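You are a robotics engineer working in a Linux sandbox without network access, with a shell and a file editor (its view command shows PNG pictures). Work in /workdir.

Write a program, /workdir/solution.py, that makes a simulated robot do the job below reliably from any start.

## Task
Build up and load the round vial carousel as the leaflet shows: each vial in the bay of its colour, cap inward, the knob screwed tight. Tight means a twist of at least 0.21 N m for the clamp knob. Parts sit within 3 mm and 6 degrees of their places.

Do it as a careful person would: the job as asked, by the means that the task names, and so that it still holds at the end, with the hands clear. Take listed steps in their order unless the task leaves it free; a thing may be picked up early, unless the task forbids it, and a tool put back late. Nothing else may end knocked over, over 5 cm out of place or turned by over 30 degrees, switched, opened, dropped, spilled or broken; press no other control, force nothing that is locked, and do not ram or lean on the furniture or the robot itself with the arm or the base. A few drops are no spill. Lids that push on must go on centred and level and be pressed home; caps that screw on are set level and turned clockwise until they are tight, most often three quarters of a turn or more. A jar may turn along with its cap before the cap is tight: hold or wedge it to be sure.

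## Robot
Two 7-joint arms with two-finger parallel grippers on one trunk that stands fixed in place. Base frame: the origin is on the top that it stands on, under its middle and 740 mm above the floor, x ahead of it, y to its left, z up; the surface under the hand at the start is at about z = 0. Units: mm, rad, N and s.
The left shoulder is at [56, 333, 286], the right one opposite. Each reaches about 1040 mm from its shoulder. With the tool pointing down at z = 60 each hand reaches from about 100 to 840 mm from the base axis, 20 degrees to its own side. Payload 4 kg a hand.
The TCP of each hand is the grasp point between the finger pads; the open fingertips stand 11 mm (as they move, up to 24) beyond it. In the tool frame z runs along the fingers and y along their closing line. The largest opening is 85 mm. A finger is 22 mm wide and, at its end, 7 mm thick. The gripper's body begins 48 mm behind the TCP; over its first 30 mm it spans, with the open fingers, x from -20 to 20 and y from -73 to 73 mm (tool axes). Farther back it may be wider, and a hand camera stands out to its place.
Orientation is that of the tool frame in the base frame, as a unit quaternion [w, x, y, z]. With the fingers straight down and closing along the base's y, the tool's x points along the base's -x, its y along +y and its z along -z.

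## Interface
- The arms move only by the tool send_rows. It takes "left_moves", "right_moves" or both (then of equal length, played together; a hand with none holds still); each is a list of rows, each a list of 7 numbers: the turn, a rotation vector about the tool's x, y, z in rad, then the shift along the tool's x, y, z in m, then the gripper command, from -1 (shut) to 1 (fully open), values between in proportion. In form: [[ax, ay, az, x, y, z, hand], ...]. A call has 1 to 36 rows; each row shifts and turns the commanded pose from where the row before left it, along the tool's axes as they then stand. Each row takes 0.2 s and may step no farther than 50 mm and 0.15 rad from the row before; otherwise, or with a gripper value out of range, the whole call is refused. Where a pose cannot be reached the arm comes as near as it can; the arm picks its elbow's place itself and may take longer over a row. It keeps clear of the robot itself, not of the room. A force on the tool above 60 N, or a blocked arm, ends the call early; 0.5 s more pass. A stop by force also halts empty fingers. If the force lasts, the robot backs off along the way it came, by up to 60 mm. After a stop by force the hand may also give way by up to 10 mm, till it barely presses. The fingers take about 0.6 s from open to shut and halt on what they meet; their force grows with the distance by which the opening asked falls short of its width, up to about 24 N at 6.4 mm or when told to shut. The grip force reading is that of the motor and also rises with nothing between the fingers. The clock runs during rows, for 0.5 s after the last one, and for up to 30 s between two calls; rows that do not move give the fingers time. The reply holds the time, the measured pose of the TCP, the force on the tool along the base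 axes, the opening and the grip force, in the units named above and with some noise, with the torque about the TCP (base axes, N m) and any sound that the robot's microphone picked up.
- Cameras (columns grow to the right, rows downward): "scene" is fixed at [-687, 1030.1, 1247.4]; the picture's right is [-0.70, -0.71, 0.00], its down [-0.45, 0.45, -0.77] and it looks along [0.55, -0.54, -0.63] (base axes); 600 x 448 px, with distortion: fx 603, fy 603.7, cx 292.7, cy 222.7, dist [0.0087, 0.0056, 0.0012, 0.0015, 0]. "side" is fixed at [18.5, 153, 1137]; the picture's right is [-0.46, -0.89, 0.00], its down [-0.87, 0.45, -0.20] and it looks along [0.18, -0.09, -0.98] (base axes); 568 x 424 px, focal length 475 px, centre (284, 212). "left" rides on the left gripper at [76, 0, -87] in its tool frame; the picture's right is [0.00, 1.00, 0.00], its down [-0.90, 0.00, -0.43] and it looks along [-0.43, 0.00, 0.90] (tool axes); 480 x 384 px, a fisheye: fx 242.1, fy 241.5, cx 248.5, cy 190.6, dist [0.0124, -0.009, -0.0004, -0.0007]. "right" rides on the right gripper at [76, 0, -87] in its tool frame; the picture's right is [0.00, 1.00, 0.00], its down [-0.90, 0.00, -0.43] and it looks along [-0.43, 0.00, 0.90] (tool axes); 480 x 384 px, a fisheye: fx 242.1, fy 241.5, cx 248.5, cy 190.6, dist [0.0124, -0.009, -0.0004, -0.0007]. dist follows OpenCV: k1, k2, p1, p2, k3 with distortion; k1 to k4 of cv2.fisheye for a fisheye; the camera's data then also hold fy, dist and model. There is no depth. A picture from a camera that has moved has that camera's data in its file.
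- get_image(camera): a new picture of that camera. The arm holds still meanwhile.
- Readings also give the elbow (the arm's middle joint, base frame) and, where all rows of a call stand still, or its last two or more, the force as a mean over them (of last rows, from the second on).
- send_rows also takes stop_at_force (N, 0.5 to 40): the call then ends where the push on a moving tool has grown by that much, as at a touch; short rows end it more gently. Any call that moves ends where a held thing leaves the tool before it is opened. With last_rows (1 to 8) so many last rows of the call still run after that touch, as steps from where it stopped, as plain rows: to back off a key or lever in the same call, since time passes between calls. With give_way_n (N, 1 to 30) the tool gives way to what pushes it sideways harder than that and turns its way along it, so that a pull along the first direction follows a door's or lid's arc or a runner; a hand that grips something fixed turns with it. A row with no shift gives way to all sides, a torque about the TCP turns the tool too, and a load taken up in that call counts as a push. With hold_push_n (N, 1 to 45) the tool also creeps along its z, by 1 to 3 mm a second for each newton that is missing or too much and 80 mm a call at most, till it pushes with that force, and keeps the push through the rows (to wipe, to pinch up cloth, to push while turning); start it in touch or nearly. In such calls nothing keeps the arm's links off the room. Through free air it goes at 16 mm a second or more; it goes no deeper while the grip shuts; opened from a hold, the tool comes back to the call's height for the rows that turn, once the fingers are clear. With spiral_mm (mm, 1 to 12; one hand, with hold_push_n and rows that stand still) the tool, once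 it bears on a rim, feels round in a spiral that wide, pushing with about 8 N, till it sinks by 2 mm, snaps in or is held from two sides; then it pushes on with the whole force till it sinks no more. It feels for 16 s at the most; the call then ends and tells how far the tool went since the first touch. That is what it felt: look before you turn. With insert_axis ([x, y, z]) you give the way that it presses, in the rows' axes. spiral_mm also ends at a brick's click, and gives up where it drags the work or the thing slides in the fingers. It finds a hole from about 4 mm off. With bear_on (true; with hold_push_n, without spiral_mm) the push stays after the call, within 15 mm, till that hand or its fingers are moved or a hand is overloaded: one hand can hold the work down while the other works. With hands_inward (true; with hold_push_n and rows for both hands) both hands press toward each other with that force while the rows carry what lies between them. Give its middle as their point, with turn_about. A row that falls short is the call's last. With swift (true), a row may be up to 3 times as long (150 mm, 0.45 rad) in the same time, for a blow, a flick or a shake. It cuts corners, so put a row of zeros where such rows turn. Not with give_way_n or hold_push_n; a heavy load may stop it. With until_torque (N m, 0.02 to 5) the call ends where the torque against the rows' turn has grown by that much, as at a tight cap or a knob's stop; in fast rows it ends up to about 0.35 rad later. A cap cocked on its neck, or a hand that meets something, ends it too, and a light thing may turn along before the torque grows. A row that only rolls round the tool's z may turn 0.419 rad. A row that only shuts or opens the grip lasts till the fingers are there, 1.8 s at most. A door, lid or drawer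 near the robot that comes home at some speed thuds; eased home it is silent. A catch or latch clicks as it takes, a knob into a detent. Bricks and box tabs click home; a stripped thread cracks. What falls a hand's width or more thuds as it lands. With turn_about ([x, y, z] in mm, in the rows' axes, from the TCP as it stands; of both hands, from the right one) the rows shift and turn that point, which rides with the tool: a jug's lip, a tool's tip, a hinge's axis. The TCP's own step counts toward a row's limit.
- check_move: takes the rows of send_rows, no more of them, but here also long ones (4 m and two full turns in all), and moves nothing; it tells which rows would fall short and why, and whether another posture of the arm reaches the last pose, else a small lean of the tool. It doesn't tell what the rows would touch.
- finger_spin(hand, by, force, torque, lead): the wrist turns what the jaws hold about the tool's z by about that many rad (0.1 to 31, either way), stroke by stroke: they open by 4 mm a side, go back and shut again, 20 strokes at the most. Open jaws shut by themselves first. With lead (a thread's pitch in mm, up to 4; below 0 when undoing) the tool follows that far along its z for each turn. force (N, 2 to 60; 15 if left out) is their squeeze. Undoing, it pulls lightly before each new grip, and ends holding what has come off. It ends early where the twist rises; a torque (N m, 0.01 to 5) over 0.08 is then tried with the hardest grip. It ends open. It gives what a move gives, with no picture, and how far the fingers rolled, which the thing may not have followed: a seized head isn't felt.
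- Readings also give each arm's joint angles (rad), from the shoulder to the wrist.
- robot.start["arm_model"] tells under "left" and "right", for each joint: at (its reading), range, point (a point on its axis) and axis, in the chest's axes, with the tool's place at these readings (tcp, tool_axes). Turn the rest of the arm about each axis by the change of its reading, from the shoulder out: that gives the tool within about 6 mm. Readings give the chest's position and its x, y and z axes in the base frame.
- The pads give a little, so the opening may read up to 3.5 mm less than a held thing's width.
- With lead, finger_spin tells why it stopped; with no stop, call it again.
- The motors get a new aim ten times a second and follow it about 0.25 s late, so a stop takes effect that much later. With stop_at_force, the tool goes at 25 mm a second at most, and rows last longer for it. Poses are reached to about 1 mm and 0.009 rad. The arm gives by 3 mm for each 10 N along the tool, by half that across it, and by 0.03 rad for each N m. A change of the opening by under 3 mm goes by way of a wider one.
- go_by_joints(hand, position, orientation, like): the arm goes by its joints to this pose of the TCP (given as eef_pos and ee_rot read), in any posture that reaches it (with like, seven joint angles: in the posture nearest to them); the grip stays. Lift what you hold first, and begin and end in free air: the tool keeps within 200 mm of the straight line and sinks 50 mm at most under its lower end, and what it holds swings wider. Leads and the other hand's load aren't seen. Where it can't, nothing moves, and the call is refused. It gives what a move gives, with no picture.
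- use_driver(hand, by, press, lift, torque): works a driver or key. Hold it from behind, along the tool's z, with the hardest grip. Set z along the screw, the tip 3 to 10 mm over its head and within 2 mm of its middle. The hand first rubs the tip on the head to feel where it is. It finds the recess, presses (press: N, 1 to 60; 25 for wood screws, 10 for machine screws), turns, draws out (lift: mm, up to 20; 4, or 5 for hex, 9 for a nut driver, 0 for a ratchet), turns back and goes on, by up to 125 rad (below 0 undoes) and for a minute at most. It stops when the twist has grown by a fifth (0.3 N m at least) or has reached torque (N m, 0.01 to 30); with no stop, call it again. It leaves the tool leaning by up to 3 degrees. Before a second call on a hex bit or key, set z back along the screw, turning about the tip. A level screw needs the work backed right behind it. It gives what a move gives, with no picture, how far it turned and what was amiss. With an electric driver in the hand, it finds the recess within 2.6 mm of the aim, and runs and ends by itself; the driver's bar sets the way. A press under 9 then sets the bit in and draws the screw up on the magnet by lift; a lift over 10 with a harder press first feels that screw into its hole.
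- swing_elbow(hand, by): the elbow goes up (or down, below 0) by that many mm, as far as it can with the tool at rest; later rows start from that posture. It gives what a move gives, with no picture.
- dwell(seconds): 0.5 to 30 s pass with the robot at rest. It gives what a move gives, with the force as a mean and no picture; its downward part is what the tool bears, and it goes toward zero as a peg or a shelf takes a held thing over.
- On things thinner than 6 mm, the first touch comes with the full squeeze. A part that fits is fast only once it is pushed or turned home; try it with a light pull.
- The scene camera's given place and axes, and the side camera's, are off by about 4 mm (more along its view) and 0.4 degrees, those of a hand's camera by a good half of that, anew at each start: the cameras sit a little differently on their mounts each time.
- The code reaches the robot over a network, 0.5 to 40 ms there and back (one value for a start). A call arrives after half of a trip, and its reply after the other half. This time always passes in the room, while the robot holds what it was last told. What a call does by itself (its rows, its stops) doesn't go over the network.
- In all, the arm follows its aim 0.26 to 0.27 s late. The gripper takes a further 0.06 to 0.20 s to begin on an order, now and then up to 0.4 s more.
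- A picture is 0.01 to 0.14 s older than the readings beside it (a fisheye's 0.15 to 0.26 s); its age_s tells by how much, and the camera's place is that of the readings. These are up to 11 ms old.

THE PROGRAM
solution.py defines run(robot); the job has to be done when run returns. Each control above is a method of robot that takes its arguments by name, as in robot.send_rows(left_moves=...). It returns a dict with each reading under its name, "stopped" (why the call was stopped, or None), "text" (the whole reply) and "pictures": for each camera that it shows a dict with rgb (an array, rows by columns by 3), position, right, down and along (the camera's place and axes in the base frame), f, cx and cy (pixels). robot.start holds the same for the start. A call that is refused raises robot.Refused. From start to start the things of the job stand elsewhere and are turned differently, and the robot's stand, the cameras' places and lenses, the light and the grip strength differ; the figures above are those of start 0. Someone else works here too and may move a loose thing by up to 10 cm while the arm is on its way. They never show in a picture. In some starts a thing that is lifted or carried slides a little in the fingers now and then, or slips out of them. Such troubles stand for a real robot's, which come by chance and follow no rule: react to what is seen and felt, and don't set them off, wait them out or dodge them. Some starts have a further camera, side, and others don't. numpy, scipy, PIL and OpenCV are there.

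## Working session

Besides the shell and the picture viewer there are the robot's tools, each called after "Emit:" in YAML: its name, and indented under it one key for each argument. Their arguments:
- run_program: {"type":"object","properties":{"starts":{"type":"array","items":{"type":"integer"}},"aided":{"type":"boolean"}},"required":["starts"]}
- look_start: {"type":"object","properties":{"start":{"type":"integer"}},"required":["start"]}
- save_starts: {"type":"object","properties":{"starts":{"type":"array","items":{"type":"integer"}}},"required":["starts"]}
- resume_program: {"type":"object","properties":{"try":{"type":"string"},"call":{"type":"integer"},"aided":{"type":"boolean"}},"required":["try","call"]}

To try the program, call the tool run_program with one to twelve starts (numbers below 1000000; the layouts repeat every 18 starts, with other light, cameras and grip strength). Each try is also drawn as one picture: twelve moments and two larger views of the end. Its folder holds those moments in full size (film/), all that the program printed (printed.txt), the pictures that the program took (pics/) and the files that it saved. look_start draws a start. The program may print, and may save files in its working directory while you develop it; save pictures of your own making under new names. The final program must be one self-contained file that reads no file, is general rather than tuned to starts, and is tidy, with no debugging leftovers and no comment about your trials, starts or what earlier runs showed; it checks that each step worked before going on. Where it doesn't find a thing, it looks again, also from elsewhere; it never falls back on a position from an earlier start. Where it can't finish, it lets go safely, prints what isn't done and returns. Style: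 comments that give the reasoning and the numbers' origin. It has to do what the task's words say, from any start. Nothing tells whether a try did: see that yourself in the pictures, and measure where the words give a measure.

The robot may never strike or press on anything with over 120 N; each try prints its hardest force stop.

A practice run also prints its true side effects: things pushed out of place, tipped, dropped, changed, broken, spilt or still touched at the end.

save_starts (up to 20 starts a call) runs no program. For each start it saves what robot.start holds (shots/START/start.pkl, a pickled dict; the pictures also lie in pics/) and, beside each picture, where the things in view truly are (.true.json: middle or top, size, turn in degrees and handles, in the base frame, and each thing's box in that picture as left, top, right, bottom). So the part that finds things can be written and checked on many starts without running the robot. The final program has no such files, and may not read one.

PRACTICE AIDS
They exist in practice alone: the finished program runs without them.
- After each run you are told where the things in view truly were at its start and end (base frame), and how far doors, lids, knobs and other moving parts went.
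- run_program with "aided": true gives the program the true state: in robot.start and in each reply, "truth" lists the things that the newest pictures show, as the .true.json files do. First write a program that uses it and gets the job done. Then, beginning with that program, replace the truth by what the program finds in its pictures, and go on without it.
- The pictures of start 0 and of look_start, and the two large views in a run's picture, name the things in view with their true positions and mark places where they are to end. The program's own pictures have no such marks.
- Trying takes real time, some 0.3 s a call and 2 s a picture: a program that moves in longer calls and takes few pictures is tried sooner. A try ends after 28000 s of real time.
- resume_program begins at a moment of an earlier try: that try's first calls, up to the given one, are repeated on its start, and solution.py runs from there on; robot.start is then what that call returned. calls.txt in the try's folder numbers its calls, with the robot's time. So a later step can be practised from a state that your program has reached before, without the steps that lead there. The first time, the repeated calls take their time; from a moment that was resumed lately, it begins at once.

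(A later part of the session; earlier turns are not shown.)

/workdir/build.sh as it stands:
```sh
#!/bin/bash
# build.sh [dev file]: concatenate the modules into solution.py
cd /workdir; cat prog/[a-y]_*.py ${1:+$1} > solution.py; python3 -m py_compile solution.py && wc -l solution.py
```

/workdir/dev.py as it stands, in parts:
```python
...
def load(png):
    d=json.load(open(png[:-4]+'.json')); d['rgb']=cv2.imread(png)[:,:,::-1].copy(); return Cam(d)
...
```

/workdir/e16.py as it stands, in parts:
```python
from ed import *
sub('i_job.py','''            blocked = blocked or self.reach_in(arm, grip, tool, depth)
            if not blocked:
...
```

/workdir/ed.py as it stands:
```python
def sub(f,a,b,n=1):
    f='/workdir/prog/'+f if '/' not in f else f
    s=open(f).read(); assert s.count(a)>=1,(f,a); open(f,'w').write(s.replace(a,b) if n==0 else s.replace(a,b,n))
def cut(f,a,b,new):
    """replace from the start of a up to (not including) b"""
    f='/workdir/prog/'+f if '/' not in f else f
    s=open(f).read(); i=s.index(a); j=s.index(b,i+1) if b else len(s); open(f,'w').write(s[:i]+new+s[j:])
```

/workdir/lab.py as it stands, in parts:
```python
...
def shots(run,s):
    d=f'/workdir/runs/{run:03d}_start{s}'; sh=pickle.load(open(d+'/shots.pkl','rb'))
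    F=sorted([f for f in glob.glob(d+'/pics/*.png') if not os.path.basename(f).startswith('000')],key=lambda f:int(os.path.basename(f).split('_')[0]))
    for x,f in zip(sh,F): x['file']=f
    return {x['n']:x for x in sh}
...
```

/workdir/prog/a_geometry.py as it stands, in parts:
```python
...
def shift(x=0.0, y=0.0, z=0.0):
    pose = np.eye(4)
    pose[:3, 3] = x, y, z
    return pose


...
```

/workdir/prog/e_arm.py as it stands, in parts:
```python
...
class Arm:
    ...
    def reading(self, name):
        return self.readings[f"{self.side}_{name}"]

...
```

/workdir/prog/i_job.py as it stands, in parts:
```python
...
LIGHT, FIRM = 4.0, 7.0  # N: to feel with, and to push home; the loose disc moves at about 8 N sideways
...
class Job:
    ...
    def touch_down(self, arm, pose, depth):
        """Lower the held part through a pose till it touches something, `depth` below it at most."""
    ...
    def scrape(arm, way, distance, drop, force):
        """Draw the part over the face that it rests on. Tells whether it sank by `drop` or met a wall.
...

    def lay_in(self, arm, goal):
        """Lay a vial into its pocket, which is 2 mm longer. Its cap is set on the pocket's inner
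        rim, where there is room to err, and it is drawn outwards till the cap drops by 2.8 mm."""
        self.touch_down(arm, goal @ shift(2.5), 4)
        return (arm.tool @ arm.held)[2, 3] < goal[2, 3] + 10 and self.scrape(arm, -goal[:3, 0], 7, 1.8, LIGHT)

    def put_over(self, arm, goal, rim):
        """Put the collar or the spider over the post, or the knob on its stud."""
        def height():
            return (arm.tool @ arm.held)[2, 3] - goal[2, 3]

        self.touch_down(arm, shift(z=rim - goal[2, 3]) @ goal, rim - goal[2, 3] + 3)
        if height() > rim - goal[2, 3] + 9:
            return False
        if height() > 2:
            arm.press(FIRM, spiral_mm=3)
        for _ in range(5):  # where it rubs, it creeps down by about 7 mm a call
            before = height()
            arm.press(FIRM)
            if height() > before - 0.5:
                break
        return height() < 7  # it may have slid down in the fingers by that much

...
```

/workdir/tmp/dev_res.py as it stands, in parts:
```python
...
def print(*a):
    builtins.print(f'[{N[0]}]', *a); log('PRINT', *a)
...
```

```bash
cd /workdir && cat endt.py; python3 endt.py 21 | head -20; grep -n "pink vial" runs/021_start15/log.txt | head; cat lg.sh; cat low.py
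```

```text
from lab import *
run=int(sys.argv[1])
for d in sorted(glob.glob(f'/workdir/runs/{run:03d}_start*'),key=lambda d:int(d.split('start')[1])):
    sh=pickle.load(open(d+'/shots.pkl','rb')); T={}
    for x in sh[-4:]:
        t=x['truth']; t=t['things'] if isinstance(t,dict) else t
        for e in t: T[(e['name'],tuple(np.round(np.array(e['centre'])/20)))]=e
    print(d.split('start')[1],'fins',[e.get('tilt') for e in T.values() if 'fin' in e['name']],'stops',[e.get('tilt') for e in T.values() if 'stop' in e['name']],'vials',[e.get('tilt') for e in T.values() if 'vial' in e['name']])
5 fins [5, 5, 0, 4, 0, 5, 5, 5] stops [0, 0, 0, 0] vials [90, 90, 90, 90]
6 fins [0, 0, 0, 5, 5, 5, 5, 5] stops [0, 0, 0, 0] vials [90, 90, 90, 90]
7 fins [4, 5, 0, 0, 3, 0, 4, 5] stops [0, 0, 0, 0] vials [90, 90, 90, 90]
8 fins [4, 5, 5, 5, 5, 5, 0, 0] stops [0, 0, 0, 0] vials [90, 90, 90, 90]
12 fins [0, 0, 4, 5, 5, 0, 5, 0] stops [0, 0, 0, 0] vials [90, 90, 90, 90]
13 fins [0, 0, 4, 5, 0, 0, 0, 5] stops [0, 0, 0, 0] vials [90, 90, 90, 90]
14 fins [0, 0, 5, 5, 0, 5, 5, 0] stops [0, 0, 0, 0] vials [90, 90, 90, 90]
15 fins [5, 5, 0, 5, 0, 0, 5, 5] stops [0, 0, 0, 0] vials [90, 90, 90, 90]
16 fins [0, 5, 0, 3, 5, 5, 5, 5] stops [0, 0, 0, 0] vials [90, 90, 90, 90]
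17 fins [4, 0, 5, 5, 0, 5, 0, 0] stops [0, 0, 0, 0] vials [90, 90, 90, 90]
21 fins [0, 5, 5, 0, 5, 5, 5, 4] stops [0, 0, 0, 0] vials [90, 90, 90, 90]
22 fins [0, 0, 0, 0, 5, 0, 4, 0] stops [0, 0, 0, 0] vials [90, 90, 90, 90]
46:STOCK 21 leaflet[546.2 161.3   0.   -0.1] rack[352.8 456.5  -0.   89.9] fin[471.4 456.8   5.  -89.3] fin[437.4 456.6   5.  -89.7] fin[403.7 457.    5.  -90. ] fin[369.5 456.9   5.  -90.4] fin[335.7 456.7   5.  -90.2] fin[301.7 456.6   5.  -90. ] fin[267.6 456.9   5.  -89.9] fin[233.8 456.5   5.  -89.6] purple vial[ 160.5 -190.    12.   -68.7] teal vial[ 301.7 -134.1   12.   -67.8] pink vial[ 207.  -172.    12.   -68.8] orange vial[ 255.3 -152.7   12.   -67.4] spider[ 477.1 -102.8    0.    45. ] collar[ 66.2 161.8   0.   85.2] end stop[423.1 378.4   0.  157.7] end stop[157.3 405.4   0.   13.3] end stop[309.7 352.5   0.  152.7] end stop[134.7 197.7   0.  136.8] knob[160.4  21.3   0.   12.4]
804:STATE 543 t1000 Move(pink vial[ 207.  -172.    12.   -68.8] left G(w30 [-4.1 -0.  34.8] z[-0.2  0.  -1. ]) cost 0.4 -> pink vial)
805:> close_on  left pink vial[ 207.  -172.    12.   -68.8] G(w30 [-4.1 -0.  34.8] z[-0.2  0.  -1. ])
810:< locate pink vial [ 207.  -172.    12.   -68.8] = ([ 207.5 -173.    12.   -68.9] 0.52) cpu0.0
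815:< locate pink vial [ 207.  -172.    12.   -68.8] = ([ 207.2 -172.9   12.   -68.8] 0.53) cpu0.0
821:> fit  left pink vial
827:  HELD pink vial off [ 0.3  0.3 -0. ] tilt 90 yaw 2
829:> lower  left pink vial 0
845:> inspect  (purple vial teal vial pink vial orange vial)
863:  INSPECT pink vial [264.1 162.2  25.4   0.6]~3 0.60
#!/bin/bash
# lg.sh run start from to : condensed log between calls
awk -v a=${3:-0} -v b=${4:-99999} '{ if (match($0,/^   #[0-9]+/)) n=substr($0,5,RLENGTH-4)+0; if (n>=a && n<=b) print }' runs/$(printf %03d $1)_start$2/log.txt | grep -v "get_image\|check_move\|dwell" | sed -e "s/| [a-z]* joints allow a turn[^|]*//" -e "s/; the commanded pose.*//" -e "s/the force on the tool changed by as much as was asked/TOUCH/" -e "s/'left_moves': /L/; s/'right_moves': /R/; s/send_rows //; s/'stop_at_force': /f/; s/'hold_push_n': /push/; s/'spiral_mm': /sp/; s/go_by_joints {}/go/; s/ cpu.*//; s/stopped in row/row/; s/([a-z]* hand): //" | tr -s ' ' | cut -c1-${W:-230}
import sys,re
# low.py RUN START from to : compact trace of the lowering
run,s,a,b=int(sys.argv[1]),sys.argv[2],int(sys.argv[3]),int(sys.argv[4]); n=0; out=''
for l in open(f'/workdir/runs/{run:03d}_start{s}/log.txt',errors='ignore'):
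    if l.startswith('   #'): n=int(l.split()[0][1:])
    if not a<=n<=b: continue
    m=re.search(r'p\[([^\]]*)\] F\[([^\]]*)\]',l)
    if m and 'send_rows' in l:
        p=[float(x) for x in m[1].split()]; F=[float(x) for x in m[2].split()]
        if 'hold_push' in l or 'stopped' in l: out+=f"({p[0]:.1f} {p[1]:.1f} {p[2]:.1f}|{F[0]:.0f} {F[1]:.0f} {F[2]:.0f}) "
    elif l.startswith(('> lower','STATE','PRINT')): out+='\n'+f'#{n} '+l.strip()[:150]+' '
    elif l.startswith(('> scrape',)): out+='\n    '+re.sub(' +',' ',l.strip()[2:])+' '
    elif l.startswith(('< ','  HELD','  see_disc')) and 'locate' not in l: out+=re.sub(' +',' ',l.strip().split('cpu')[0])+' '
print(out)
```

```bash
cd /workdir && ./lg.sh 21 15 556 572; python3 - <<'EOF'
import pickle,numpy as np
S=pickle.load(open('/workdir/runs/021_start15/shots.pkl','rb'))
for x in S:
    if x['n']>570 and x['truth']:
        T=x['truth']['things'] if isinstance(x['truth'],dict) else x['truth']
        print(x['n'],[(t['centre'],t.get('tilt')) for t in T if t['name'].startswith('pink')])
EOF
```

```text
 #556 t1026 go p[232.2 -3.7 119.1] F[ 0.8 0.3 -1.1] T[ 6. 0. -2.] w30.2 g35.9
 #557 t1027 go p[258.5 162.5 135.5] F[ 0.7 -0.3 -1.3] T[-2. 0. 1.] w30.2 g36.0
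 #558 t1028 go p[258.6 162.7 100.6] F[ 0. -0.2 -0.6] T[ 1. -1. -2.] w30.2 g35.8
 HELD pink vial off [ 0.3 0.3 -0. ] tilt 90 yaw 2
 see_disc True [352.7 163.3 0. 0.5]
> lower left pink vial 0
 #561 t1030 {L1} p[261.6 162.8 101.2] F[ 0.1 0.4 -0.1] T[-1. 1. 3.] w30.2 g36.6
 #562 t1032 {L7, f5} p[261.1 162.8 66.9] F[ 0.8 -0.5 -0.5] T[ 1. 0. -4.] w30.2 g35.8
 #563 t1034 {L9, f3.5} p[260.6 162.5 61.5] F[ 0.1 -0.4 0.9] T[3. 1. 0.] w30.2 g36.0 | row 7 TOUCH
 #564 t1036 {L6, push4.0} p[261.1 162. 61. ] F[-0.5 0.3 2.8] T[ 0. -11. 2.] w30.2 g35.7 
> scrape left [-1. -0. -0.] 7
 #565 t1038 {L7, push4.0} p[261. 162.3 60.5] F[0.7 0.1 3.1] T[ 1. -11. -3.] w30.2 g35.5 
 #566 t1040 {L8, push4.0} p[260.3 162.3 60.2] F[-0.4 0.1 4. ] T[-2. -9. -3.] w30.2 g35.7 
 #567 t1042 {L7, push4.0} p[259.3 162.2 59.3] F[ 0.2 -0.5 2.7] T[-2. -9. 3.] w30.2 g35.7 
 #568 t1044 {L8, push4.0} p[258.3 162.1 58.9] F[-0.2 0. 2.3] T[ 0. -11. -3.] w30.2 g35.6 
< scrape = True
< lower = True
> let_go left
 #569 t1046 {L3} p[257.7 162.4 57. ] F[ 0.2 0.8 -0.6] T[ 1. -3. 0.] w34.3 g0.0
 #570 t1047 {L4} p[262.9 162.6 79.2] F[-0.4 0.2 -0.3] T[0. 0. 2.] w34.3 g0.1
 #571 t1048 {L3} p[270.6 163.1 124. ] F[ 0.1 -0.7 -0.1] T[ 0. -1. 0.] w34.3 g0.2
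> inspect (purple vial teal vial pink vial orange vial)
 #572 t1055 go p[351. 162.7 150.6] F[ 0.3 0.6 -0.2] T[-1. 1. -1.] w34.3 g0.0
574 [([263.0, 162.0, 41.0], 87)]
577 [([263.0, 162.0, 41.0], 87)]
580 [([263.0, 162.0, 41.0], 87)]
583 [([263.0, 162.0, 41.0], 87)]
589 [([263.0, 162.0, 41.0], 87)]
593 [([263.0, 162.0, 41.0], 87)]
602 [([263.0, 162.0, 41.0], 87)]
616 [([263.0, 162.0, 41.0], 87)]
619 [([263.0, 162.0, 41.0], 87)]
622 [([263.0, 162.0, 41.0], 87)]
625 [([263.0, 162.0, 41.0], 87)]
629 [([263.0, 162.0, 41.0], 87)]
633 [([263.0, 162.0, 41.0], 87)]
642 [([263.0, 162.0, 41.0], 87)]
654 [([262.0, 162.0, 40.0], 87)]
657 [([262.0, 162.0, 40.0], 87)]
660 [([262.0, 162.0, 40.0], 87)]
663 [([262.0, 162.0, 40.0], 87)]
667 [([262.0, 162.0, 40.0], 87)]
671 [([262.0, 162.0, 40.0], 87)]
679 [([262.0, 162.0, 40.0], 87)]
701 [([262.0, 160.0, 39.0], 90)]
704 [([262.0, 160.0, 39.0], 90)]
707 [([262.0, 160.0, 39.0], 90)]
710 [([262.0, 160.0, 39.0], 90)]
```

```bash
cd /workdir && cat > e19.py <<'EOF'
from ed import *
cut('i_job.py','    def lay_in','    def put_over','''    def lay_in(self, arm, goal):
        """Lay a vial into its pocket, which is 2 mm longer. Its cap is set on the pocket's inner
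        rim, where there is room to err, and it is drawn outwards till the cap drops by 2.8 mm.
        Turning in the fingers lets it sink too, so it is drawn on by 1 mm, or till it meets the wall."""
        outwards = -goal[:3, 0]
        self.touch_down(arm, goal @ shift(2.5), 4)
        if (arm.tool @ arm.held)[2, 3] > goal[2, 3] + 10 or not self.scrape(arm, outwards, 7, 1.8, LIGHT):
            return False
        if np.dot(arm.reading("ft_force"), outwards) > -3:
            self.scrape(arm, outwards, 1, 1.8, LIGHT)
        return True

''')
EOF
python3 e19.py; ./build.sh src/dev_log.py; export OMP_NUM_THREADS=1 OPENBLAS_NUM_THREADS=1; (python3 bench.py other > tmp/other.txt 2>&1; STEP=2 MIN=0.4 python3 bench.py far > tmp/far.txt 2>&1) > /dev/null 2>&1 &
sleep 1
```

```text
2503 solution.py
```

Emit:
run_program:
  starts: [1002,1004,1029,1051,1057,2000,2001,2002,2003,2004,2005,2006]
  aided: true

```text
start 1002: the program ran to its end; ended at 2083 s after 938 calls; force stops 0; side effects: none; picture: runs/028_start1002/film.png
truly, at the start (base frame, mm): bay fin middle [220.0, 737.0, 22.0], turned -92.0 degrees; bay fin middle [254.0, 735.0, 22.0], turned -92.0 degrees; bay fin middle [288.0, 734.0, 22.0], turned -92.0 degrees; bay fin middle [322.0, 733.0, 22.0], turned -92.0 degrees; bay fin middle [356.0, 731.0, 22.0], turned -92.0 degrees; bay fin middle [390.0, 730.0, 22.0], turned -92.0 degrees; bay fin middle [424.0, 729.0, 22.0], turned -92.0 degrees; bay fin middle [457.0, 727.0, 22.0], turned -92.0 degrees; end stop middle [83.0, 757.0, 17.0], turned 42.0 degrees; end stop middle [184.0, 451.0, 17.0], turned -177.0 degrees; end stop middle [163.0, 615.0, 17.0], turned 180.0 degrees; end stop middle [225.0, 654.0, 17.0],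 turned 95.0 degrees; orange cap vial middle [245.0, 124.0, 27.0], turned 165.0 degrees; purple cap vial middle [146.0, 150.0, 27.0], turned -15.0 degrees; teal cap vial middle [293.0, 111.0, 27.0], turned 165.0 degrees; pink cap vial middle [195.0, 137.0, 27.0], turned -15.0 degrees
truly, at the end (base frame, mm): bay fin middle [450.0, 500.0, 38.0], turned 1.0 degrees; bay fin middle [253.0, 429.0, 38.0], turned -179.0 degrees; bay fin middle [383.0, 564.0, 38.0], turned 91.0 degrees; bay fin middle [320.0, 365.0, 38.0], turned -89.0 degrees; bay fin middle [316.0, 563.0, 38.0], turned 91.0 degrees; bay fin middle [386.0, 366.0, 38.0], turned -89.0 degrees; bay fin middle [452.0, 432.0, 38.0], turned 1.0 degrees; bay fin middle [252.0, 497.0, 38.0], turned -179.0 degrees; end stop middle [482.0, 467.0, 38.0], turned 1.0 degrees; end stop middle [222.0, 463.0, 38.0], turned -179.0 degrees; end stop middle [354.0, 334.0, 38.0], turned 91.0 degrees; end stop middle [350.0, 595.0, 38.0], turned -89.0 degrees; orange cap vial middle [353.0, 373.0, 39.0], turned 1.0 degrees; purple cap vial middle [443.0, 465.0, 39.0], turned 91.0 degrees; teal cap vial middle [350.0, 556.0, 39.0], turned 1.0 degrees; pink cap vial middle [261.0, 464.0, 39.0], turned -89.0 degrees
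[497] Trouble: the end stop was not caught by the fingers
[531] Trouble: the end stop was not caught by the fingers
[938] The carousel is loaded and its knob is tight.
calls 938 robot time 2083 real 3197

start 1004: the program ran to its end; ended at 1984 s after 920 calls; force stops 0; side effects: none; picture: runs/028_start1004/film.png
truly, at the start (base frame, mm): bay fin middle [233.0, 356.0, 22.0], turned -90.0 degrees; bay fin middle [267.0, 356.0, 22.0], turned -90.0 degrees; bay fin middle [301.0, 356.0, 22.0], turned -90.0 degrees; bay fin middle [335.0, 356.0, 22.0], turned -90.0 degrees; bay fin middle [369.0, 356.0, 22.0], turned -90.0 degrees; bay fin middle [403.0, 356.0, 22.0], turned -90.0 degrees; bay fin middle [437.0, 356.0, 22.0], turned -90.0 degrees; bay fin middle [471.0, 356.0, 22.0], turned -90.0 degrees; end stop middle [211.0, 249.0, 17.0], turned 100.0 degrees; end stop middle [91.0, 98.0, 17.0], turned 123.0 degrees; end stop middle [353.0, 275.0, 17.0], turned -102.0 degrees; end stop middle [577.0, 380.0, 17.0], turned -151.0 degrees; orange cap vial middle [267.0, -281.0, 27.0], turned 171.0 degrees; purple cap vial middle [166.0, -266.0, 27.0], turned -8.0 degrees; teal cap vial middle [316.0, -288.0, 27.0], turned 171.0 degrees; pink cap vial middle [215.0, -273.0, 27.0], turned -8.0 degrees
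truly, at the end (base frame, mm): bay fin middle [252.0, 89.0, 38.0], turned -177.0 degrees; bay fin middle [254.0, 23.0, 38.0], turned -177.0 degrees; bay fin middle [381.0, 164.0, 38.0], turned 93.0 degrees; bay fin middle [313.0, 159.0, 38.0], turned 93.0 degrees; bay fin middle [324.0, -38.0, 38.0], turned -87.0 degrees; bay fin middle [391.0, -34.0, 38.0], turned -87.0 degrees; bay fin middle [453.0, 34.0, 38.0], turned 3.0 degrees; bay fin middle [449.0, 102.0, 38.0], turned 3.0 degrees; end stop middle [482.0, 69.0, 38.0], turned 3.0 degrees; end stop middle [222.0, 56.0, 38.0], turned -177.0 degrees; end stop middle [358.0, -68.0, 38.0], turned 93.0 degrees; end stop middle [345.0, 193.0, 38.0], turned 93.0 degrees; orange cap vial middle [356.0, -28.0, 39.0], turned 3.0 degrees; purple cap vial middle [443.0, 68.0, 39.0], turned -87.0 degrees; teal cap vial middle [348.0, 154.0, 39.0], turned -177.0 degrees; pink cap vial middle [261.0, 57.0, 39.0], turned 93.0 degrees
[137] Trouble: the left arm did not arrive: stopped (left hand): the held thing left the tool; the commanded pose is now the measured one
[920] The carousel is loaded and its knob is tight.
calls 920 robot time 1984 real 3213

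start 1029: the program ran to its end; ended at 1812 s after 845 calls; force stops 0; side effects: none; picture: runs/028_start1029/film.png
truly, at the start (base frame, mm): bay fin middle [233.0, 406.0, 22.0], turned -90.0 degrees; bay fin middle [267.0, 406.0, 22.0], turned -90.0 degrees; bay fin middle [301.0, 406.0, 22.0], turned -90.0 degrees; bay fin middle [335.0, 406.0, 22.0], turned -90.0 degrees; bay fin middle [369.0, 406.0, 22.0], turned -90.0 degrees; bay fin middle [403.0, 406.0, 22.0], turned -90.0 degrees; bay fin middle [437.0, 406.0, 22.0], turned -90.0 degrees; bay fin middle [471.0, 406.0, 22.0], turned -90.0 degrees; end stop middle [83.0, 63.0, 17.0], turned -48.0 degrees; end stop middle [44.0, 198.0, 17.0], turned 113.0 degrees; end stop middle [617.0, 399.0, 17.0], turned -92.0 degrees; end stop middle [452.0, 311.0, 17.0], turned -119.0 degrees; orange cap vial middle [337.0, -190.0, 27.0], turned 170.0 degrees; purple cap vial middle [237.0, -172.0, 27.0], turned -10.0 degrees; teal cap vial middle [386.0, -199.0, 27.0], turned 170.0 degrees; pink cap vial middle [286.0, -181.0, 27.0], turned -10.0 degrees
truly, at the end (base frame, mm): bay fin middle [253.0, 148.0, 38.0], turned 180.0 degrees; bay fin middle [318.0, 213.0, 38.0], turned 90.0 degrees; bay fin middle [253.0, 80.0, 38.0], turned 180.0 degrees; bay fin middle [386.0, 214.0, 38.0], turned 90.0 degrees; bay fin middle [318.0, 15.0, 38.0], turned -90.0 degrees; bay fin middle [386.0, 16.0, 38.0], turned -90.0 degrees; bay fin middle [451.0, 80.0, 38.0], turned 0.0 degrees; bay fin middle [451.0, 148.0, 38.0], turned 0.0 degrees; end stop middle [222.0, 115.0, 38.0], turned 180.0 degrees; end stop middle [351.0, -16.0, 38.0], turned 90.0 degrees; end stop middle [482.0,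 114.0, 38.0], turned 180.0 degrees; end stop middle [352.0, 245.0, 38.0], turned -90.0 degrees; orange cap vial middle [351.0, 23.0, 39.0], turned 0.0 degrees; purple cap vial middle [443.0, 114.0, 39.0], turned -90.0 degrees; teal cap vial middle [353.0, 205.0, 39.0], turned 180.0 degrees; pink cap vial middle [261.0, 114.0, 39.0], turned 90.0 degrees
[845] The carousel is loaded and its knob is tight.
calls 845 robot time 1812 real 2839

start 1051: the program ran to its end; ended at 2117 s after 1002 calls; force stops 0; side effects: none; picture: runs/028_start1051/film.png
truly, at the start (base frame, mm): bay fin middle [233.0, 456.0, 22.0], turned -90.0 degrees; bay fin middle [267.0, 456.0, 22.0], turned -90.0 degrees; bay fin middle [301.0, 456.0, 22.0], turned -90.0 degrees; bay fin middle [335.0, 456.0, 22.0], turned -90.0 degrees; bay fin middle [369.0, 456.0, 22.0], turned -90.0 degrees; bay fin middle [403.0, 456.0, 22.0], turned -90.0 degrees; bay fin middle [437.0, 456.0, 22.0], turned -90.0 degrees; bay fin middle [471.0, 456.0, 22.0], turned -90.0 degrees; end stop middle [161.0, 363.0, 17.0], turned 168.0 degrees; end stop middle [151.0, 251.0, 17.0], turned 146.0 degrees; end stop middle [104.0, 426.0, 17.0], turned 126.0 degrees; end stop middle [555.0, 451.0, 17.0], turned 31.0 degrees; orange cap vial middle [290.0, -63.0, 27.0], turned -172.0 degrees; purple cap vial middle [189.0, -78.0, 27.0], turned 8.0 degrees; teal cap vial middle [340.0, -56.0, 27.0], turned -172.0 degrees; pink cap vial middle [238.0, -71.0, 27.0], turned 8.0 degrees
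truly, at the end (base frame, mm): bay fin middle [252.0, 197.0, 38.0], turned -180.0 degrees; bay fin middle [254.0, 129.0, 38.0], turned -180.0 degrees; bay fin middle [385.0, 263.0, 38.0], turned 90.0 degrees; bay fin middle [317.0, 262.0, 38.0], turned 90.0 degrees; bay fin middle [319.0, 64.0, 38.0], turned -90.0 degrees; bay fin middle [387.0, 65.0, 38.0], turned -90.0 degrees; bay fin middle [451.0, 130.0, 38.0], turned 0.0 degrees; bay fin middle [450.0, 198.0, 38.0], turned 0.0 degrees; end stop middle [351.0, 294.0, 38.0], turned 90.0 degrees; end stop middle [222.0, 163.0, 38.0], turned 0.0 degrees; end stop middle [353.0, 33.0, 38.0], turned 90.0 degrees; end stop middle [482.0, 164.0, 38.0], turned -179.0 degrees; orange cap vial middle [352.0, 72.0, 39.0], turned 0.0 degrees; purple cap vial middle [443.0, 165.0, 39.0], turned -90.0 degrees; teal cap vial middle [352.0, 254.0, 39.0], turned -180.0 degrees; pink cap vial middle [261.0, 162.0, 39.0], turned 90.0 degrees
[238] Trouble: the left arm did not arrive: stopped (left hand): the held thing left the tool; the commanded pose is now the measured one
[559] Trouble: the left arm did not arrive: stopped (left hand): the held thing left the tool; the commanded pose is now the measured one
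[937] Trouble: the knob has slipped
[1002] The carousel is loaded and its knob is tight.
calls 1002 robot time 2117 real 3252

start 1057: the program ran to its end; ended at 1762 s after 804 calls; force stops 0; side effects: none; picture: runs/028_start1057/film.png
truly, at the start (base frame, mm): bay fin middle [196.0, 355.0, 22.0], turned -89.0 degrees; bay fin middle [230.0, 356.0, 22.0], turned -89.0 degrees; bay fin middle [264.0, 356.0, 22.0], turned -89.0 degrees; bay fin middle [298.0, 357.0, 22.0], turned -89.0 degrees; bay fin middle [332.0, 357.0, 22.0], turned -89.0 degrees; bay fin middle [366.0, 358.0, 22.0], turned -89.0 degrees; bay fin middle [400.0, 359.0, 22.0], turned -89.0 degrees; bay fin middle [434.0, 359.0, 22.0], turned -89.0 degrees; end stop middle [165.0, 259.0, 17.0], turned -25.0 degrees; end stop middle [438.0, 245.0, 17.0], turned 127.0 degrees; end stop middle [379.0, 251.0, 17.0], turned 31.0 degrees; end stop middle [495.0, 319.0, 17.0], turned -90.0 degrees; orange cap vial middle [274.0, -274.0, 27.0], turned 161.0 degrees; purple cap vial middle [177.0, -241.0, 27.0], turned -19.0 degrees; teal cap vial middle [321.0, -291.0, 27.0], turned 161.0 degrees; pink cap vial middle [224.0, -257.0, 27.0], turned -19.0 degrees
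truly, at the end (base frame, mm): bay fin middle [254.0, 98.0, 38.0], turned 179.0 degrees; bay fin middle [252.0, 33.0, 38.0], turned 178.0 degrees; bay fin middle [388.0, 161.0, 38.0], turned 88.0 degrees; bay fin middle [320.0, 163.0, 38.0], turned 88.0 degrees; bay fin middle [317.0, -35.0, 38.0], turned -92.0 degrees; bay fin middle [382.0, -36.0, 38.0], turned -92.0 degrees; bay fin middle [449.0, 27.0, 38.0], turned -2.0 degrees; bay fin middle [452.0, 94.0, 38.0], turned -2.0 degrees; end stop middle [348.0, -67.0, 38.0], turned -92.0 degrees; end stop middle [355.0, 193.0, 38.0], turned 89.0 degrees; end stop middle [482.0, 59.0, 38.0], turned -2.0 degrees; end stop middle [221.0, 67.0, 38.0], turned -2.0 degrees; orange cap vial middle [348.0, -28.0, 39.0], turned -2.0 degrees; purple cap vial middle [443.0, 62.0, 39.0], turned -92.0 degrees; teal cap vial middle [355.0, 154.0, 39.0], turned 178.0 degrees; pink cap vial middle [261.0, 65.0, 39.0], turned 88.0 degrees
[804] The carousel is loaded and its knob is tight.
calls 804 robot time 1762 real 2785

start 2000: the program ran to its end; ended at 1945 s after 916 calls; force stops 0; side effects: none; picture: runs/028_start2000/film.png
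truly, at the start (base frame, mm): bay fin middle [233.0, 437.0, 22.0], turned -88.0 degrees; bay fin middle [267.0, 439.0, 22.0], turned -88.0 degrees; bay fin middle [301.0, 440.0, 22.0], turned -88.0 degrees; bay fin middle [335.0, 442.0, 22.0], turned -88.0 degrees; bay fin middle [369.0, 443.0, 22.0], turned -88.0 degrees; bay fin middle [403.0, 444.0, 22.0], turned -88.0 degrees; bay fin middle [437.0, 446.0, 22.0], turned -88.0 degrees; bay fin middle [471.0, 447.0, 22.0], turned -88.0 degrees; end stop middle [544.0, 451.0, 17.0], turned -161.0 degrees; end stop middle [398.0, 345.0, 17.0], turned 84.0 degrees; end stop middle [133.0, 422.0, 17.0], turned -117.0 degrees; end stop middle [495.0, 355.0, 17.0], turned -82.0 degrees; orange cap vial middle [271.0, -145.0, 27.0], turned 161.0 degrees; purple cap vial middle [174.0, -111.0, 27.0], turned -19.0 degrees; teal cap vial middle [318.0, -162.0, 27.0], turned 161.0 degrees; pink cap vial middle [221.0, -128.0, 27.0], turned -19.0 degrees
truly, at the end (base frame, mm): bay fin middle [253.0, 199.0, 38.0], turned 179.0 degrees; bay fin middle [253.0, 131.0, 38.0], turned 179.0 degrees; bay fin middle [320.0, 262.0, 38.0], turned 89.0 degrees; bay fin middle [388.0, 261.0, 38.0], turned 89.0 degrees; bay fin middle [451.0, 195.0, 38.0], turned -1.0 degrees; bay fin middle [316.0, 65.0, 38.0], turned -91.0 degrees; bay fin middle [384.0, 63.0, 38.0], turned -91.0 degrees; bay fin middle [450.0, 127.0, 38.0], turned -1.0 degrees; end stop middle [482.0, 160.0, 38.0], turned 179.0 degrees; end stop middle [355.0, 293.0, 38.0], turned 89.0 degrees; end stop middle [222.0, 165.0, 38.0], turned 179.0 degrees; end stop middle [349.0, 33.0, 38.0], turned 89.0 degrees; orange cap vial middle [350.0, 72.0, 39.0],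 turned -1.0 degrees; purple cap vial middle [443.0, 162.0, 39.0], turned -91.0 degrees; teal cap vial middle [355.0, 254.0, 39.0], turned 179.0 degrees; pink cap vial middle [261.0, 164.0, 39.0], turned 89.0 degrees
[58] Trouble: the left arm did not arrive: stopped (left hand): the held thing left the tool; the commanded pose is now the measured one
[301] Trouble: the left arm did not arrive: stopped (left hand): the held thing left the tool; the commanded pose is now the measured one
[610] Trouble: go_by_joints was refused: it found no way there; nothing moved
[916] The carousel is loaded and its knob is tight.
calls 916 robot time 1945 real 3058

start 2001: the program ran to its end; ended at 1854 s after 868 calls; force stops 0; side effects: none; picture: runs/028_start2001/film.png
truly, at the start (base frame, mm): bay fin middle [233.0, 406.0, 22.0], turned -90.0 degrees; bay fin middle [267.0, 406.0, 22.0], turned -90.0 degrees; bay fin middle [301.0, 406.0, 22.0], turned -90.0 degrees; bay fin middle [335.0, 406.0, 22.0], turned -90.0 degrees; bay fin middle [369.0, 406.0, 22.0], turned -90.0 degrees; bay fin middle [403.0, 406.0, 22.0], turned -90.0 degrees; bay fin middle [437.0, 406.0, 22.0], turned -90.0 degrees; bay fin middle [471.0, 406.0, 22.0], turned -90.0 degrees; end stop middle [83.0, 63.0, 17.0], turned -48.0 degrees; end stop middle [44.0, 198.0, 17.0], turned 113.0 degrees; end stop middle [617.0, 399.0, 17.0], turned -92.0 degrees; end stop middle [452.0, 311.0, 17.0], turned -119.0 degrees; orange cap vial middle [337.0, -190.0, 27.0], turned 170.0 degrees; purple cap vial middle [237.0, -172.0, 27.0], turned -10.0 degrees; teal cap vial middle [386.0, -199.0, 27.0], turned 170.0 degrees; pink cap vial middle [286.0, -181.0, 27.0], turned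 -10.0 degrees
truly, at the end (base frame, mm): bay fin middle [253.0, 145.0, 38.0], turned 180.0 degrees; bay fin middle [319.0, 211.0, 38.0], turned 90.0 degrees; bay fin middle [253.0, 80.0, 38.0], turned 180.0 degrees; bay fin middle [387.0, 212.0, 38.0], turned 90.0 degrees; bay fin middle [318.0, 13.0, 38.0], turned -90.0 degrees; bay fin middle [386.0, 13.0, 38.0], turned -90.0 degrees; bay fin middle [451.0, 79.0, 38.0], turned 0.0 degrees; bay fin middle [452.0, 145.0, 38.0], turned 0.0 degrees; end stop middle [222.0, 114.0, 38.0], turned 180.0 degrees; end stop middle [351.0, -18.0, 38.0], turned 90.0 degrees; end stop middle [482.0, 111.0, 38.0], turned 180.0 degrees; end stop middle [354.0, 243.0, 38.0], turned -90.0 degrees; orange cap vial middle [351.0, 21.0, 39.0], turned 0.0 degrees; purple cap vial middle [443.0, 111.0, 39.0], turned 90.0 degrees; teal cap vial middle [354.0, 203.0, 39.0], turned 180.0 degrees; pink cap vial middle [261.0, 113.0, 39.0], turned -90.0 degrees
[868] The carousel is loaded and its knob is tight.
calls 868 robot time 1854 real 2887

start 2002: the program ran to its end; ended at 1737 s after 801 calls; force stops 0; side effects: none; picture: runs/028_start2002/film.png
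truly, at the start (base frame, mm): bay fin middle [207.0, 358.0, 22.0], turned -91.0 degrees; bay fin middle [241.0, 358.0, 22.0], turned -91.0 degrees; bay fin middle [275.0, 357.0, 22.0], turned -91.0 degrees; bay fin middle [309.0, 357.0, 22.0], turned -91.0 degrees; bay fin middle [343.0, 356.0, 22.0], turned -91.0 degrees; bay fin middle [377.0, 355.0, 22.0], turned -91.0 degrees; bay fin middle [411.0, 355.0, 22.0], turned -91.0 degrees; bay fin middle [445.0, 354.0, 22.0], turned -91.0 degrees; end stop middle [83.0, 95.0, 17.0], turned -157.0 degrees; end stop middle [402.0, 259.0, 17.0], turned -70.0 degrees; end stop middle [157.0, 158.0, 17.0], turned 62.0 degrees; end stop middle [475.0, 265.0, 17.0], turned 156.0 degrees; orange cap vial middle [300.0, -262.0, 27.0], turned -162.0 degrees; purple cap vial middle [203.0, -293.0, 27.0], turned 18.0 degrees; teal cap vial middle [348.0, -247.0, 27.0], turned -162.0 degrees; pink cap vial middle [250.0, -278.0, 27.0], turned 18.0 degrees
truly, at the end (base frame, mm): bay fin middle [254.0, 100.0, 38.0], turned 178.0 degrees; bay fin middle [253.0, 34.0, 38.0], turned 178.0 degrees; bay fin middle [390.0, 161.0, 38.0], turned 88.0 degrees; bay fin middle [322.0, 163.0, 38.0], turned 88.0 degrees; bay fin middle [317.0, -35.0, 38.0], turned -92.0 degrees; bay fin middle [383.0, -38.0, 38.0], turned -92.0 degrees; bay fin middle [450.0, 27.0, 38.0], turned -2.0 degrees; bay fin middle [453.0, 92.0, 38.0], turned -2.0 degrees; end stop middle [348.0, -67.0, 38.0], turned 88.0 degrees; end stop middle [483.0, 58.0, 38.0], turned -2.0 degrees; end stop middle [222.0, 67.0, 38.0], turned 178.0 degrees; end stop middle [357.0, 193.0, 38.0], turned -92.0 degrees; orange cap vial middle [349.0, -28.0, 39.0], turned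 -2.0 degrees; purple cap vial middle [443.0, 59.0, 39.0], turned -92.0 degrees; teal cap vial middle [356.0, 154.0, 39.0], turned 178.0 degrees; pink cap vial middle [262.0, 65.0, 39.0], turned 88.0 degrees
[801] The carousel is loaded and its knob is tight.
calls 801 robot time 1737 real 2810

start 2003: the program ran to its end; ended at 1769 s after 822 calls; force stops 0; side effects: none; picture: runs/028_start2003/film.png
truly, at the start (base frame, mm): bay fin middle [205.0, 345.0, 22.0], turned -92.0 degrees; bay fin middle [239.0, 344.0, 22.0], turned -92.0 degrees; bay fin middle [273.0, 343.0, 22.0], turned -92.0 degrees; bay fin middle [307.0, 341.0, 22.0], turned -92.0 degrees; bay fin middle [341.0, 340.0, 22.0], turned -92.0 degrees; bay fin middle [375.0, 339.0, 22.0], turned -92.0 degrees; bay fin middle [409.0, 338.0, 22.0], turned -92.0 degrees; bay fin middle [443.0, 337.0, 22.0], turned -92.0 degrees; end stop middle [162.0, 134.0, 17.0], turned -6.0 degrees; end stop middle [565.0, 324.0, 17.0], turned 42.0 degrees; end stop middle [451.0, 232.0, 17.0], turned -91.0 degrees; end stop middle [534.0, 276.0, 17.0], turned -89.0 degrees; orange cap vial middle [341.0, -221.0, 27.0], turned -172.0 degrees; purple cap vial middle [240.0, -235.0, 27.0], turned 8.0 degrees; teal cap vial middle [391.0, -215.0, 27.0], turned -172.0 degrees; pink cap vial middle [289.0, -228.0, 27.0], turned 8.0 degrees
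truly, at the end (base frame, mm): bay fin middle [252.0, 97.0, 38.0], turned -179.0 degrees; bay fin middle [253.0, 29.0, 38.0], turned -179.0 degrees; bay fin middle [385.0, 163.0, 38.0], turned 91.0 degrees; bay fin middle [317.0, 162.0, 38.0], turned 91.0 degrees; bay fin middle [319.0, -36.0, 38.0], turned -89.0 degrees; bay fin middle [386.0, -35.0, 38.0], turned -89.0 degrees; bay fin middle [451.0, 32.0, 38.0], turned 1.0 degrees; bay fin middle [450.0, 98.0, 38.0], turned 1.0 degrees; end stop middle [353.0, -67.0, 38.0], turned 91.0 degrees; end stop middle [222.0, 63.0, 38.0], turned 1.0 degrees; end stop middle [482.0, 65.0, 38.0], turned 1.0 degrees; end stop middle [351.0, 194.0, 38.0], turned 91.0 degrees; orange cap vial middle [352.0, -27.0, 39.0], turned 1.0 degrees; purple cap vial middle [442.0, 65.0, 39.0], turned -89.0 degrees; teal cap vial middle [350.0, 155.0, 39.0], turned -179.0 degrees; pink cap vial middle [261.0, 62.0, 39.0], turned 91.0 degrees
[822] The carousel is loaded and its knob is tight.
calls 822 robot time 1769 real 2749

start 2004: the program ran to its end; ended at 1898 s after 880 calls; force stops 0; side effects: none; picture: runs/028_start2004/film.png
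truly, at the start (base frame, mm): bay fin middle [236.0, 355.0, 22.0], turned -91.0 degrees; bay fin middle [270.0, 354.0, 22.0], turned -91.0 degrees; bay fin middle [304.0, 353.0, 22.0], turned -91.0 degrees; bay fin middle [338.0, 353.0, 22.0], turned -91.0 degrees; bay fin middle [371.0, 352.0, 22.0], turned -91.0 degrees; bay fin middle [405.0, 351.0, 22.0], turned -91.0 degrees; bay fin middle [439.0, 351.0, 22.0], turned -91.0 degrees; bay fin middle [473.0, 350.0, 22.0], turned -91.0 degrees; end stop middle [266.0, 250.0, 17.0], turned 32.0 degrees; end stop middle [345.0, 251.0, 17.0], turned 141.0 degrees; end stop middle [146.0, 87.0, 17.0], turned -108.0 degrees; end stop middle [463.0, 249.0, 17.0], turned -51.0 degrees; orange cap vial middle [335.0, -267.0, 27.0], turned -176.0 degrees; purple cap vial middle [233.0, -274.0, 27.0], turned 4.0 degrees; teal cap vial middle [385.0, -264.0, 27.0], turned -176.0 degrees; pink cap vial middle [283.0, -271.0, 27.0], turned 4.0 degrees
truly, at the end (base frame, mm): bay fin middle [251.0, 92.0, 38.0], turned -178.0 degrees; bay fin middle [254.0, 26.0, 38.0], turned -178.0 degrees; bay fin middle [380.0, 164.0, 38.0], turned 92.0 degrees; bay fin middle [314.0, 160.0, 38.0], turned 92.0 degrees; bay fin middle [321.0, -37.0, 38.0], turned -88.0 degrees; bay fin middle [389.0, -34.0, 38.0], turned -88.0 degrees; bay fin middle [452.0, 33.0, 38.0], turned 2.0 degrees; bay fin middle [449.0, 101.0, 38.0], turned 2.0 degrees; end stop middle [347.0, 193.0, 38.0], turned 92.0 degrees; end stop middle [222.0, 58.0, 38.0], turned -178.0 degrees; end stop middle [356.0, -67.0, 38.0], turned 92.0 degrees; end stop middle [482.0, 68.0, 38.0], turned -178.0 degrees; orange cap vial middle [355.0, -28.0, 39.0], turned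 2.0 degrees; purple cap vial middle [442.0, 68.0, 39.0], turned -88.0 degrees; teal cap vial middle [348.0, 154.0, 39.0], turned -178.0 degrees; pink cap vial middle [261.0, 59.0, 39.0], turned 92.0 degrees
[880] The carousel is loaded and its knob is tight.
calls 880 robot time 1898 real 3071

start 2005: the program ran to its end; ended at 9322 s after 2981 calls; force stops 0; side effects: none; picture: runs/028_start2005/film.png
truly, at the start (base frame, mm): bay fin middle [233.0, 456.0, 22.0], turned -90.0 degrees; bay fin middle [267.0, 456.0, 22.0], turned -90.0 degrees; bay fin middle [301.0, 456.0, 22.0], turned -90.0 degrees; bay fin middle [335.0, 456.0, 22.0], turned -90.0 degrees; bay fin middle [369.0, 456.0, 22.0], turned -90.0 degrees; bay fin middle [403.0, 456.0, 22.0], turned -90.0 degrees; bay fin middle [437.0, 456.0, 22.0], turned -90.0 degrees; bay fin middle [471.0, 456.0, 22.0], turned -90.0 degrees; end stop middle [161.0, 363.0, 17.0], turned 168.0 degrees; end stop middle [151.0, 251.0, 17.0], turned 146.0 degrees; end stop middle [104.0, 426.0, 17.0], turned 126.0 degrees; end stop middle [555.0, 451.0, 17.0], turned 31.0 degrees; orange cap vial middle [290.0, -63.0, 27.0], turned -172.0 degrees; purple cap vial middle [189.0, -78.0, 27.0], turned 8.0 degrees; teal cap vial middle [340.0, -56.0, 27.0], turned -172.0 degrees; pink cap vial middle [238.0, -71.0, 27.0], turned 8.0 degrees
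truly, at the end (base frame, mm): bay fin middle [261.0, 351.0, 2.0], turned -120.0 degrees; bay fin middle [252.0, 132.0, 38.0], turned 179.0 degrees; bay fin middle [321.0, 262.0, 38.0], turned 89.0 degrees; bay fin middle [388.0, 261.0, 38.0], turned 89.0 degrees; bay fin middle [316.0, 65.0, 38.0], turned -91.0 degrees; bay fin middle [383.0, 63.0, 38.0], turned -91.0 degrees; bay fin middle [450.0, 127.0, 38.0], turned -1.0 degrees; bay fin middle [451.0, 194.0, 38.0], turned -2.0 degrees; end stop middle [161.0, 363.0, 17.0], turned 168.0 degrees; end stop middle [151.0, 251.0, 17.0], turned 146.0 degrees; end stop middle [104.0, 426.0, 17.0], turned 126.0 degrees; end stop middle [555.0, 451.0, 17.0], turned 31.0 degrees; orange cap vial middle [290.0, -63.0, 27.0], turned -172.0 degrees; purple cap vial middle [189.0, -78.0, 27.0], turned 8.0 degrees; teal cap vial middle [340.0, -56.0, 27.0], turned -172.0 degrees; pink cap vial middle [238.0, -71.0, 27.0], turned 8.0 degrees
[384] Trouble: the left arm did not arrive: stopped (left hand): the held thing left the tool; the commanded pose is now the measured one
[409] Trouble: the fin seems to lie where no hand can take it
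[433] Trouble: the fin seems to lie where no hand can take it
[685] Trouble: the fin seems to lie where no hand can take it
[952] Trouble: the fin was not caught by the fingers
[1253] Trouble: the fin was not caught by the fingers
[1533] Trouble: the fin seems to lie where no hand can take it
[1776] Trouble: the fin seems to lie where no hand can take it
[2044] Trouble: the fin was not caught by the fingers
[2289] Trouble: the fin seems to lie where no hand can take it
[2519] Trouble: the fin seems to lie where no hand can take it
[2749] Trouble: the fin seems to lie where no hand can take it
[2979] Trouble: the fin at the pink bay could not be put in its place
[2981] Not done: fin at the pink bay, end stop at the purple bay, end stop at the teal bay, end stop at the pink bay, end stop at the orange bay, purple vial, teal vial, pink vial, orange vial, collar, spider, knob.
calls 2981 robot time 9322 real 11507

start 2006: the program ran to its end; ended at 1875 s after 858 calls; force stops 0; side effects: none; picture: runs/028_start2006/film.png
truly, at the start (base frame, mm): bay fin middle [233.0, 356.0, 22.0], turned -90.0 degrees; bay fin middle [267.0, 356.0, 22.0], turned -90.0 degrees; bay fin middle [301.0, 356.0, 22.0], turned -90.0 degrees; bay fin middle [335.0, 356.0, 22.0], turned -90.0 degrees; bay fin middle [369.0, 356.0, 22.0], turned -90.0 degrees; bay fin middle [403.0, 356.0, 22.0], turned -90.0 degrees; bay fin middle [437.0, 356.0, 22.0], turned -90.0 degrees; bay fin middle [471.0, 356.0, 22.0], turned -90.0 degrees; end stop middle [125.0, 23.0, 17.0], turned 14.0 degrees; end stop middle [273.0, 246.0, 17.0], turned 62.0 degrees; end stop middle [140.0, 216.0, 17.0], turned 78.0 degrees; end stop middle [462.0, 274.0, 17.0], turned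 -82.0 degrees; orange cap vial middle [333.0, -205.0, 27.0], turned -180.0 degrees; purple cap vial middle [231.0, -206.0, 27.0], turned 1.0 degrees; teal cap vial middle [383.0, -205.0, 27.0], turned -180.0 degrees; pink cap vial middle [281.0, -206.0, 27.0], turned 1.0 degrees
truly, at the end (base frame, mm): bay fin middle [252.0, 98.0, 38.0], turned 180.0 degrees; bay fin middle [252.0, 30.0, 38.0], turned 180.0 degrees; bay fin middle [384.0, 162.0, 38.0], turned 90.0 degrees; bay fin middle [318.0, 163.0, 38.0], turned 90.0 degrees; bay fin middle [316.0, -35.0, 38.0], turned -90.0 degrees; bay fin middle [384.0, -36.0, 38.0], turned -90.0 degrees; bay fin middle [450.0, 29.0, 38.0], turned 0.0 degrees; bay fin middle [450.0, 97.0, 38.0], turned 0.0 degrees; end stop middle [221.0, 64.0, 38.0], turned 180.0 degrees; end stop middle [350.0, -67.0, 38.0], turned -90.0 degrees; end stop middle [352.0, 194.0, 38.0], turned 90.0 degrees; end stop middle [481.0, 62.0, 38.0], turned 180.0 degrees; orange cap vial middle [349.0, -28.0, 39.0], turned 0.0 degrees; purple cap vial middle [442.0, 63.0, 39.0], turned -90.0 degrees; teal cap vial middle [352.0, 154.0, 39.0], turned 180.0 degrees; pink cap vial middle [261.0, 64.0, 39.0], turned 90.0 degrees
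[858] The carousel is loaded and its knob is tight.
calls 858 robot time 1875 real 2946
```

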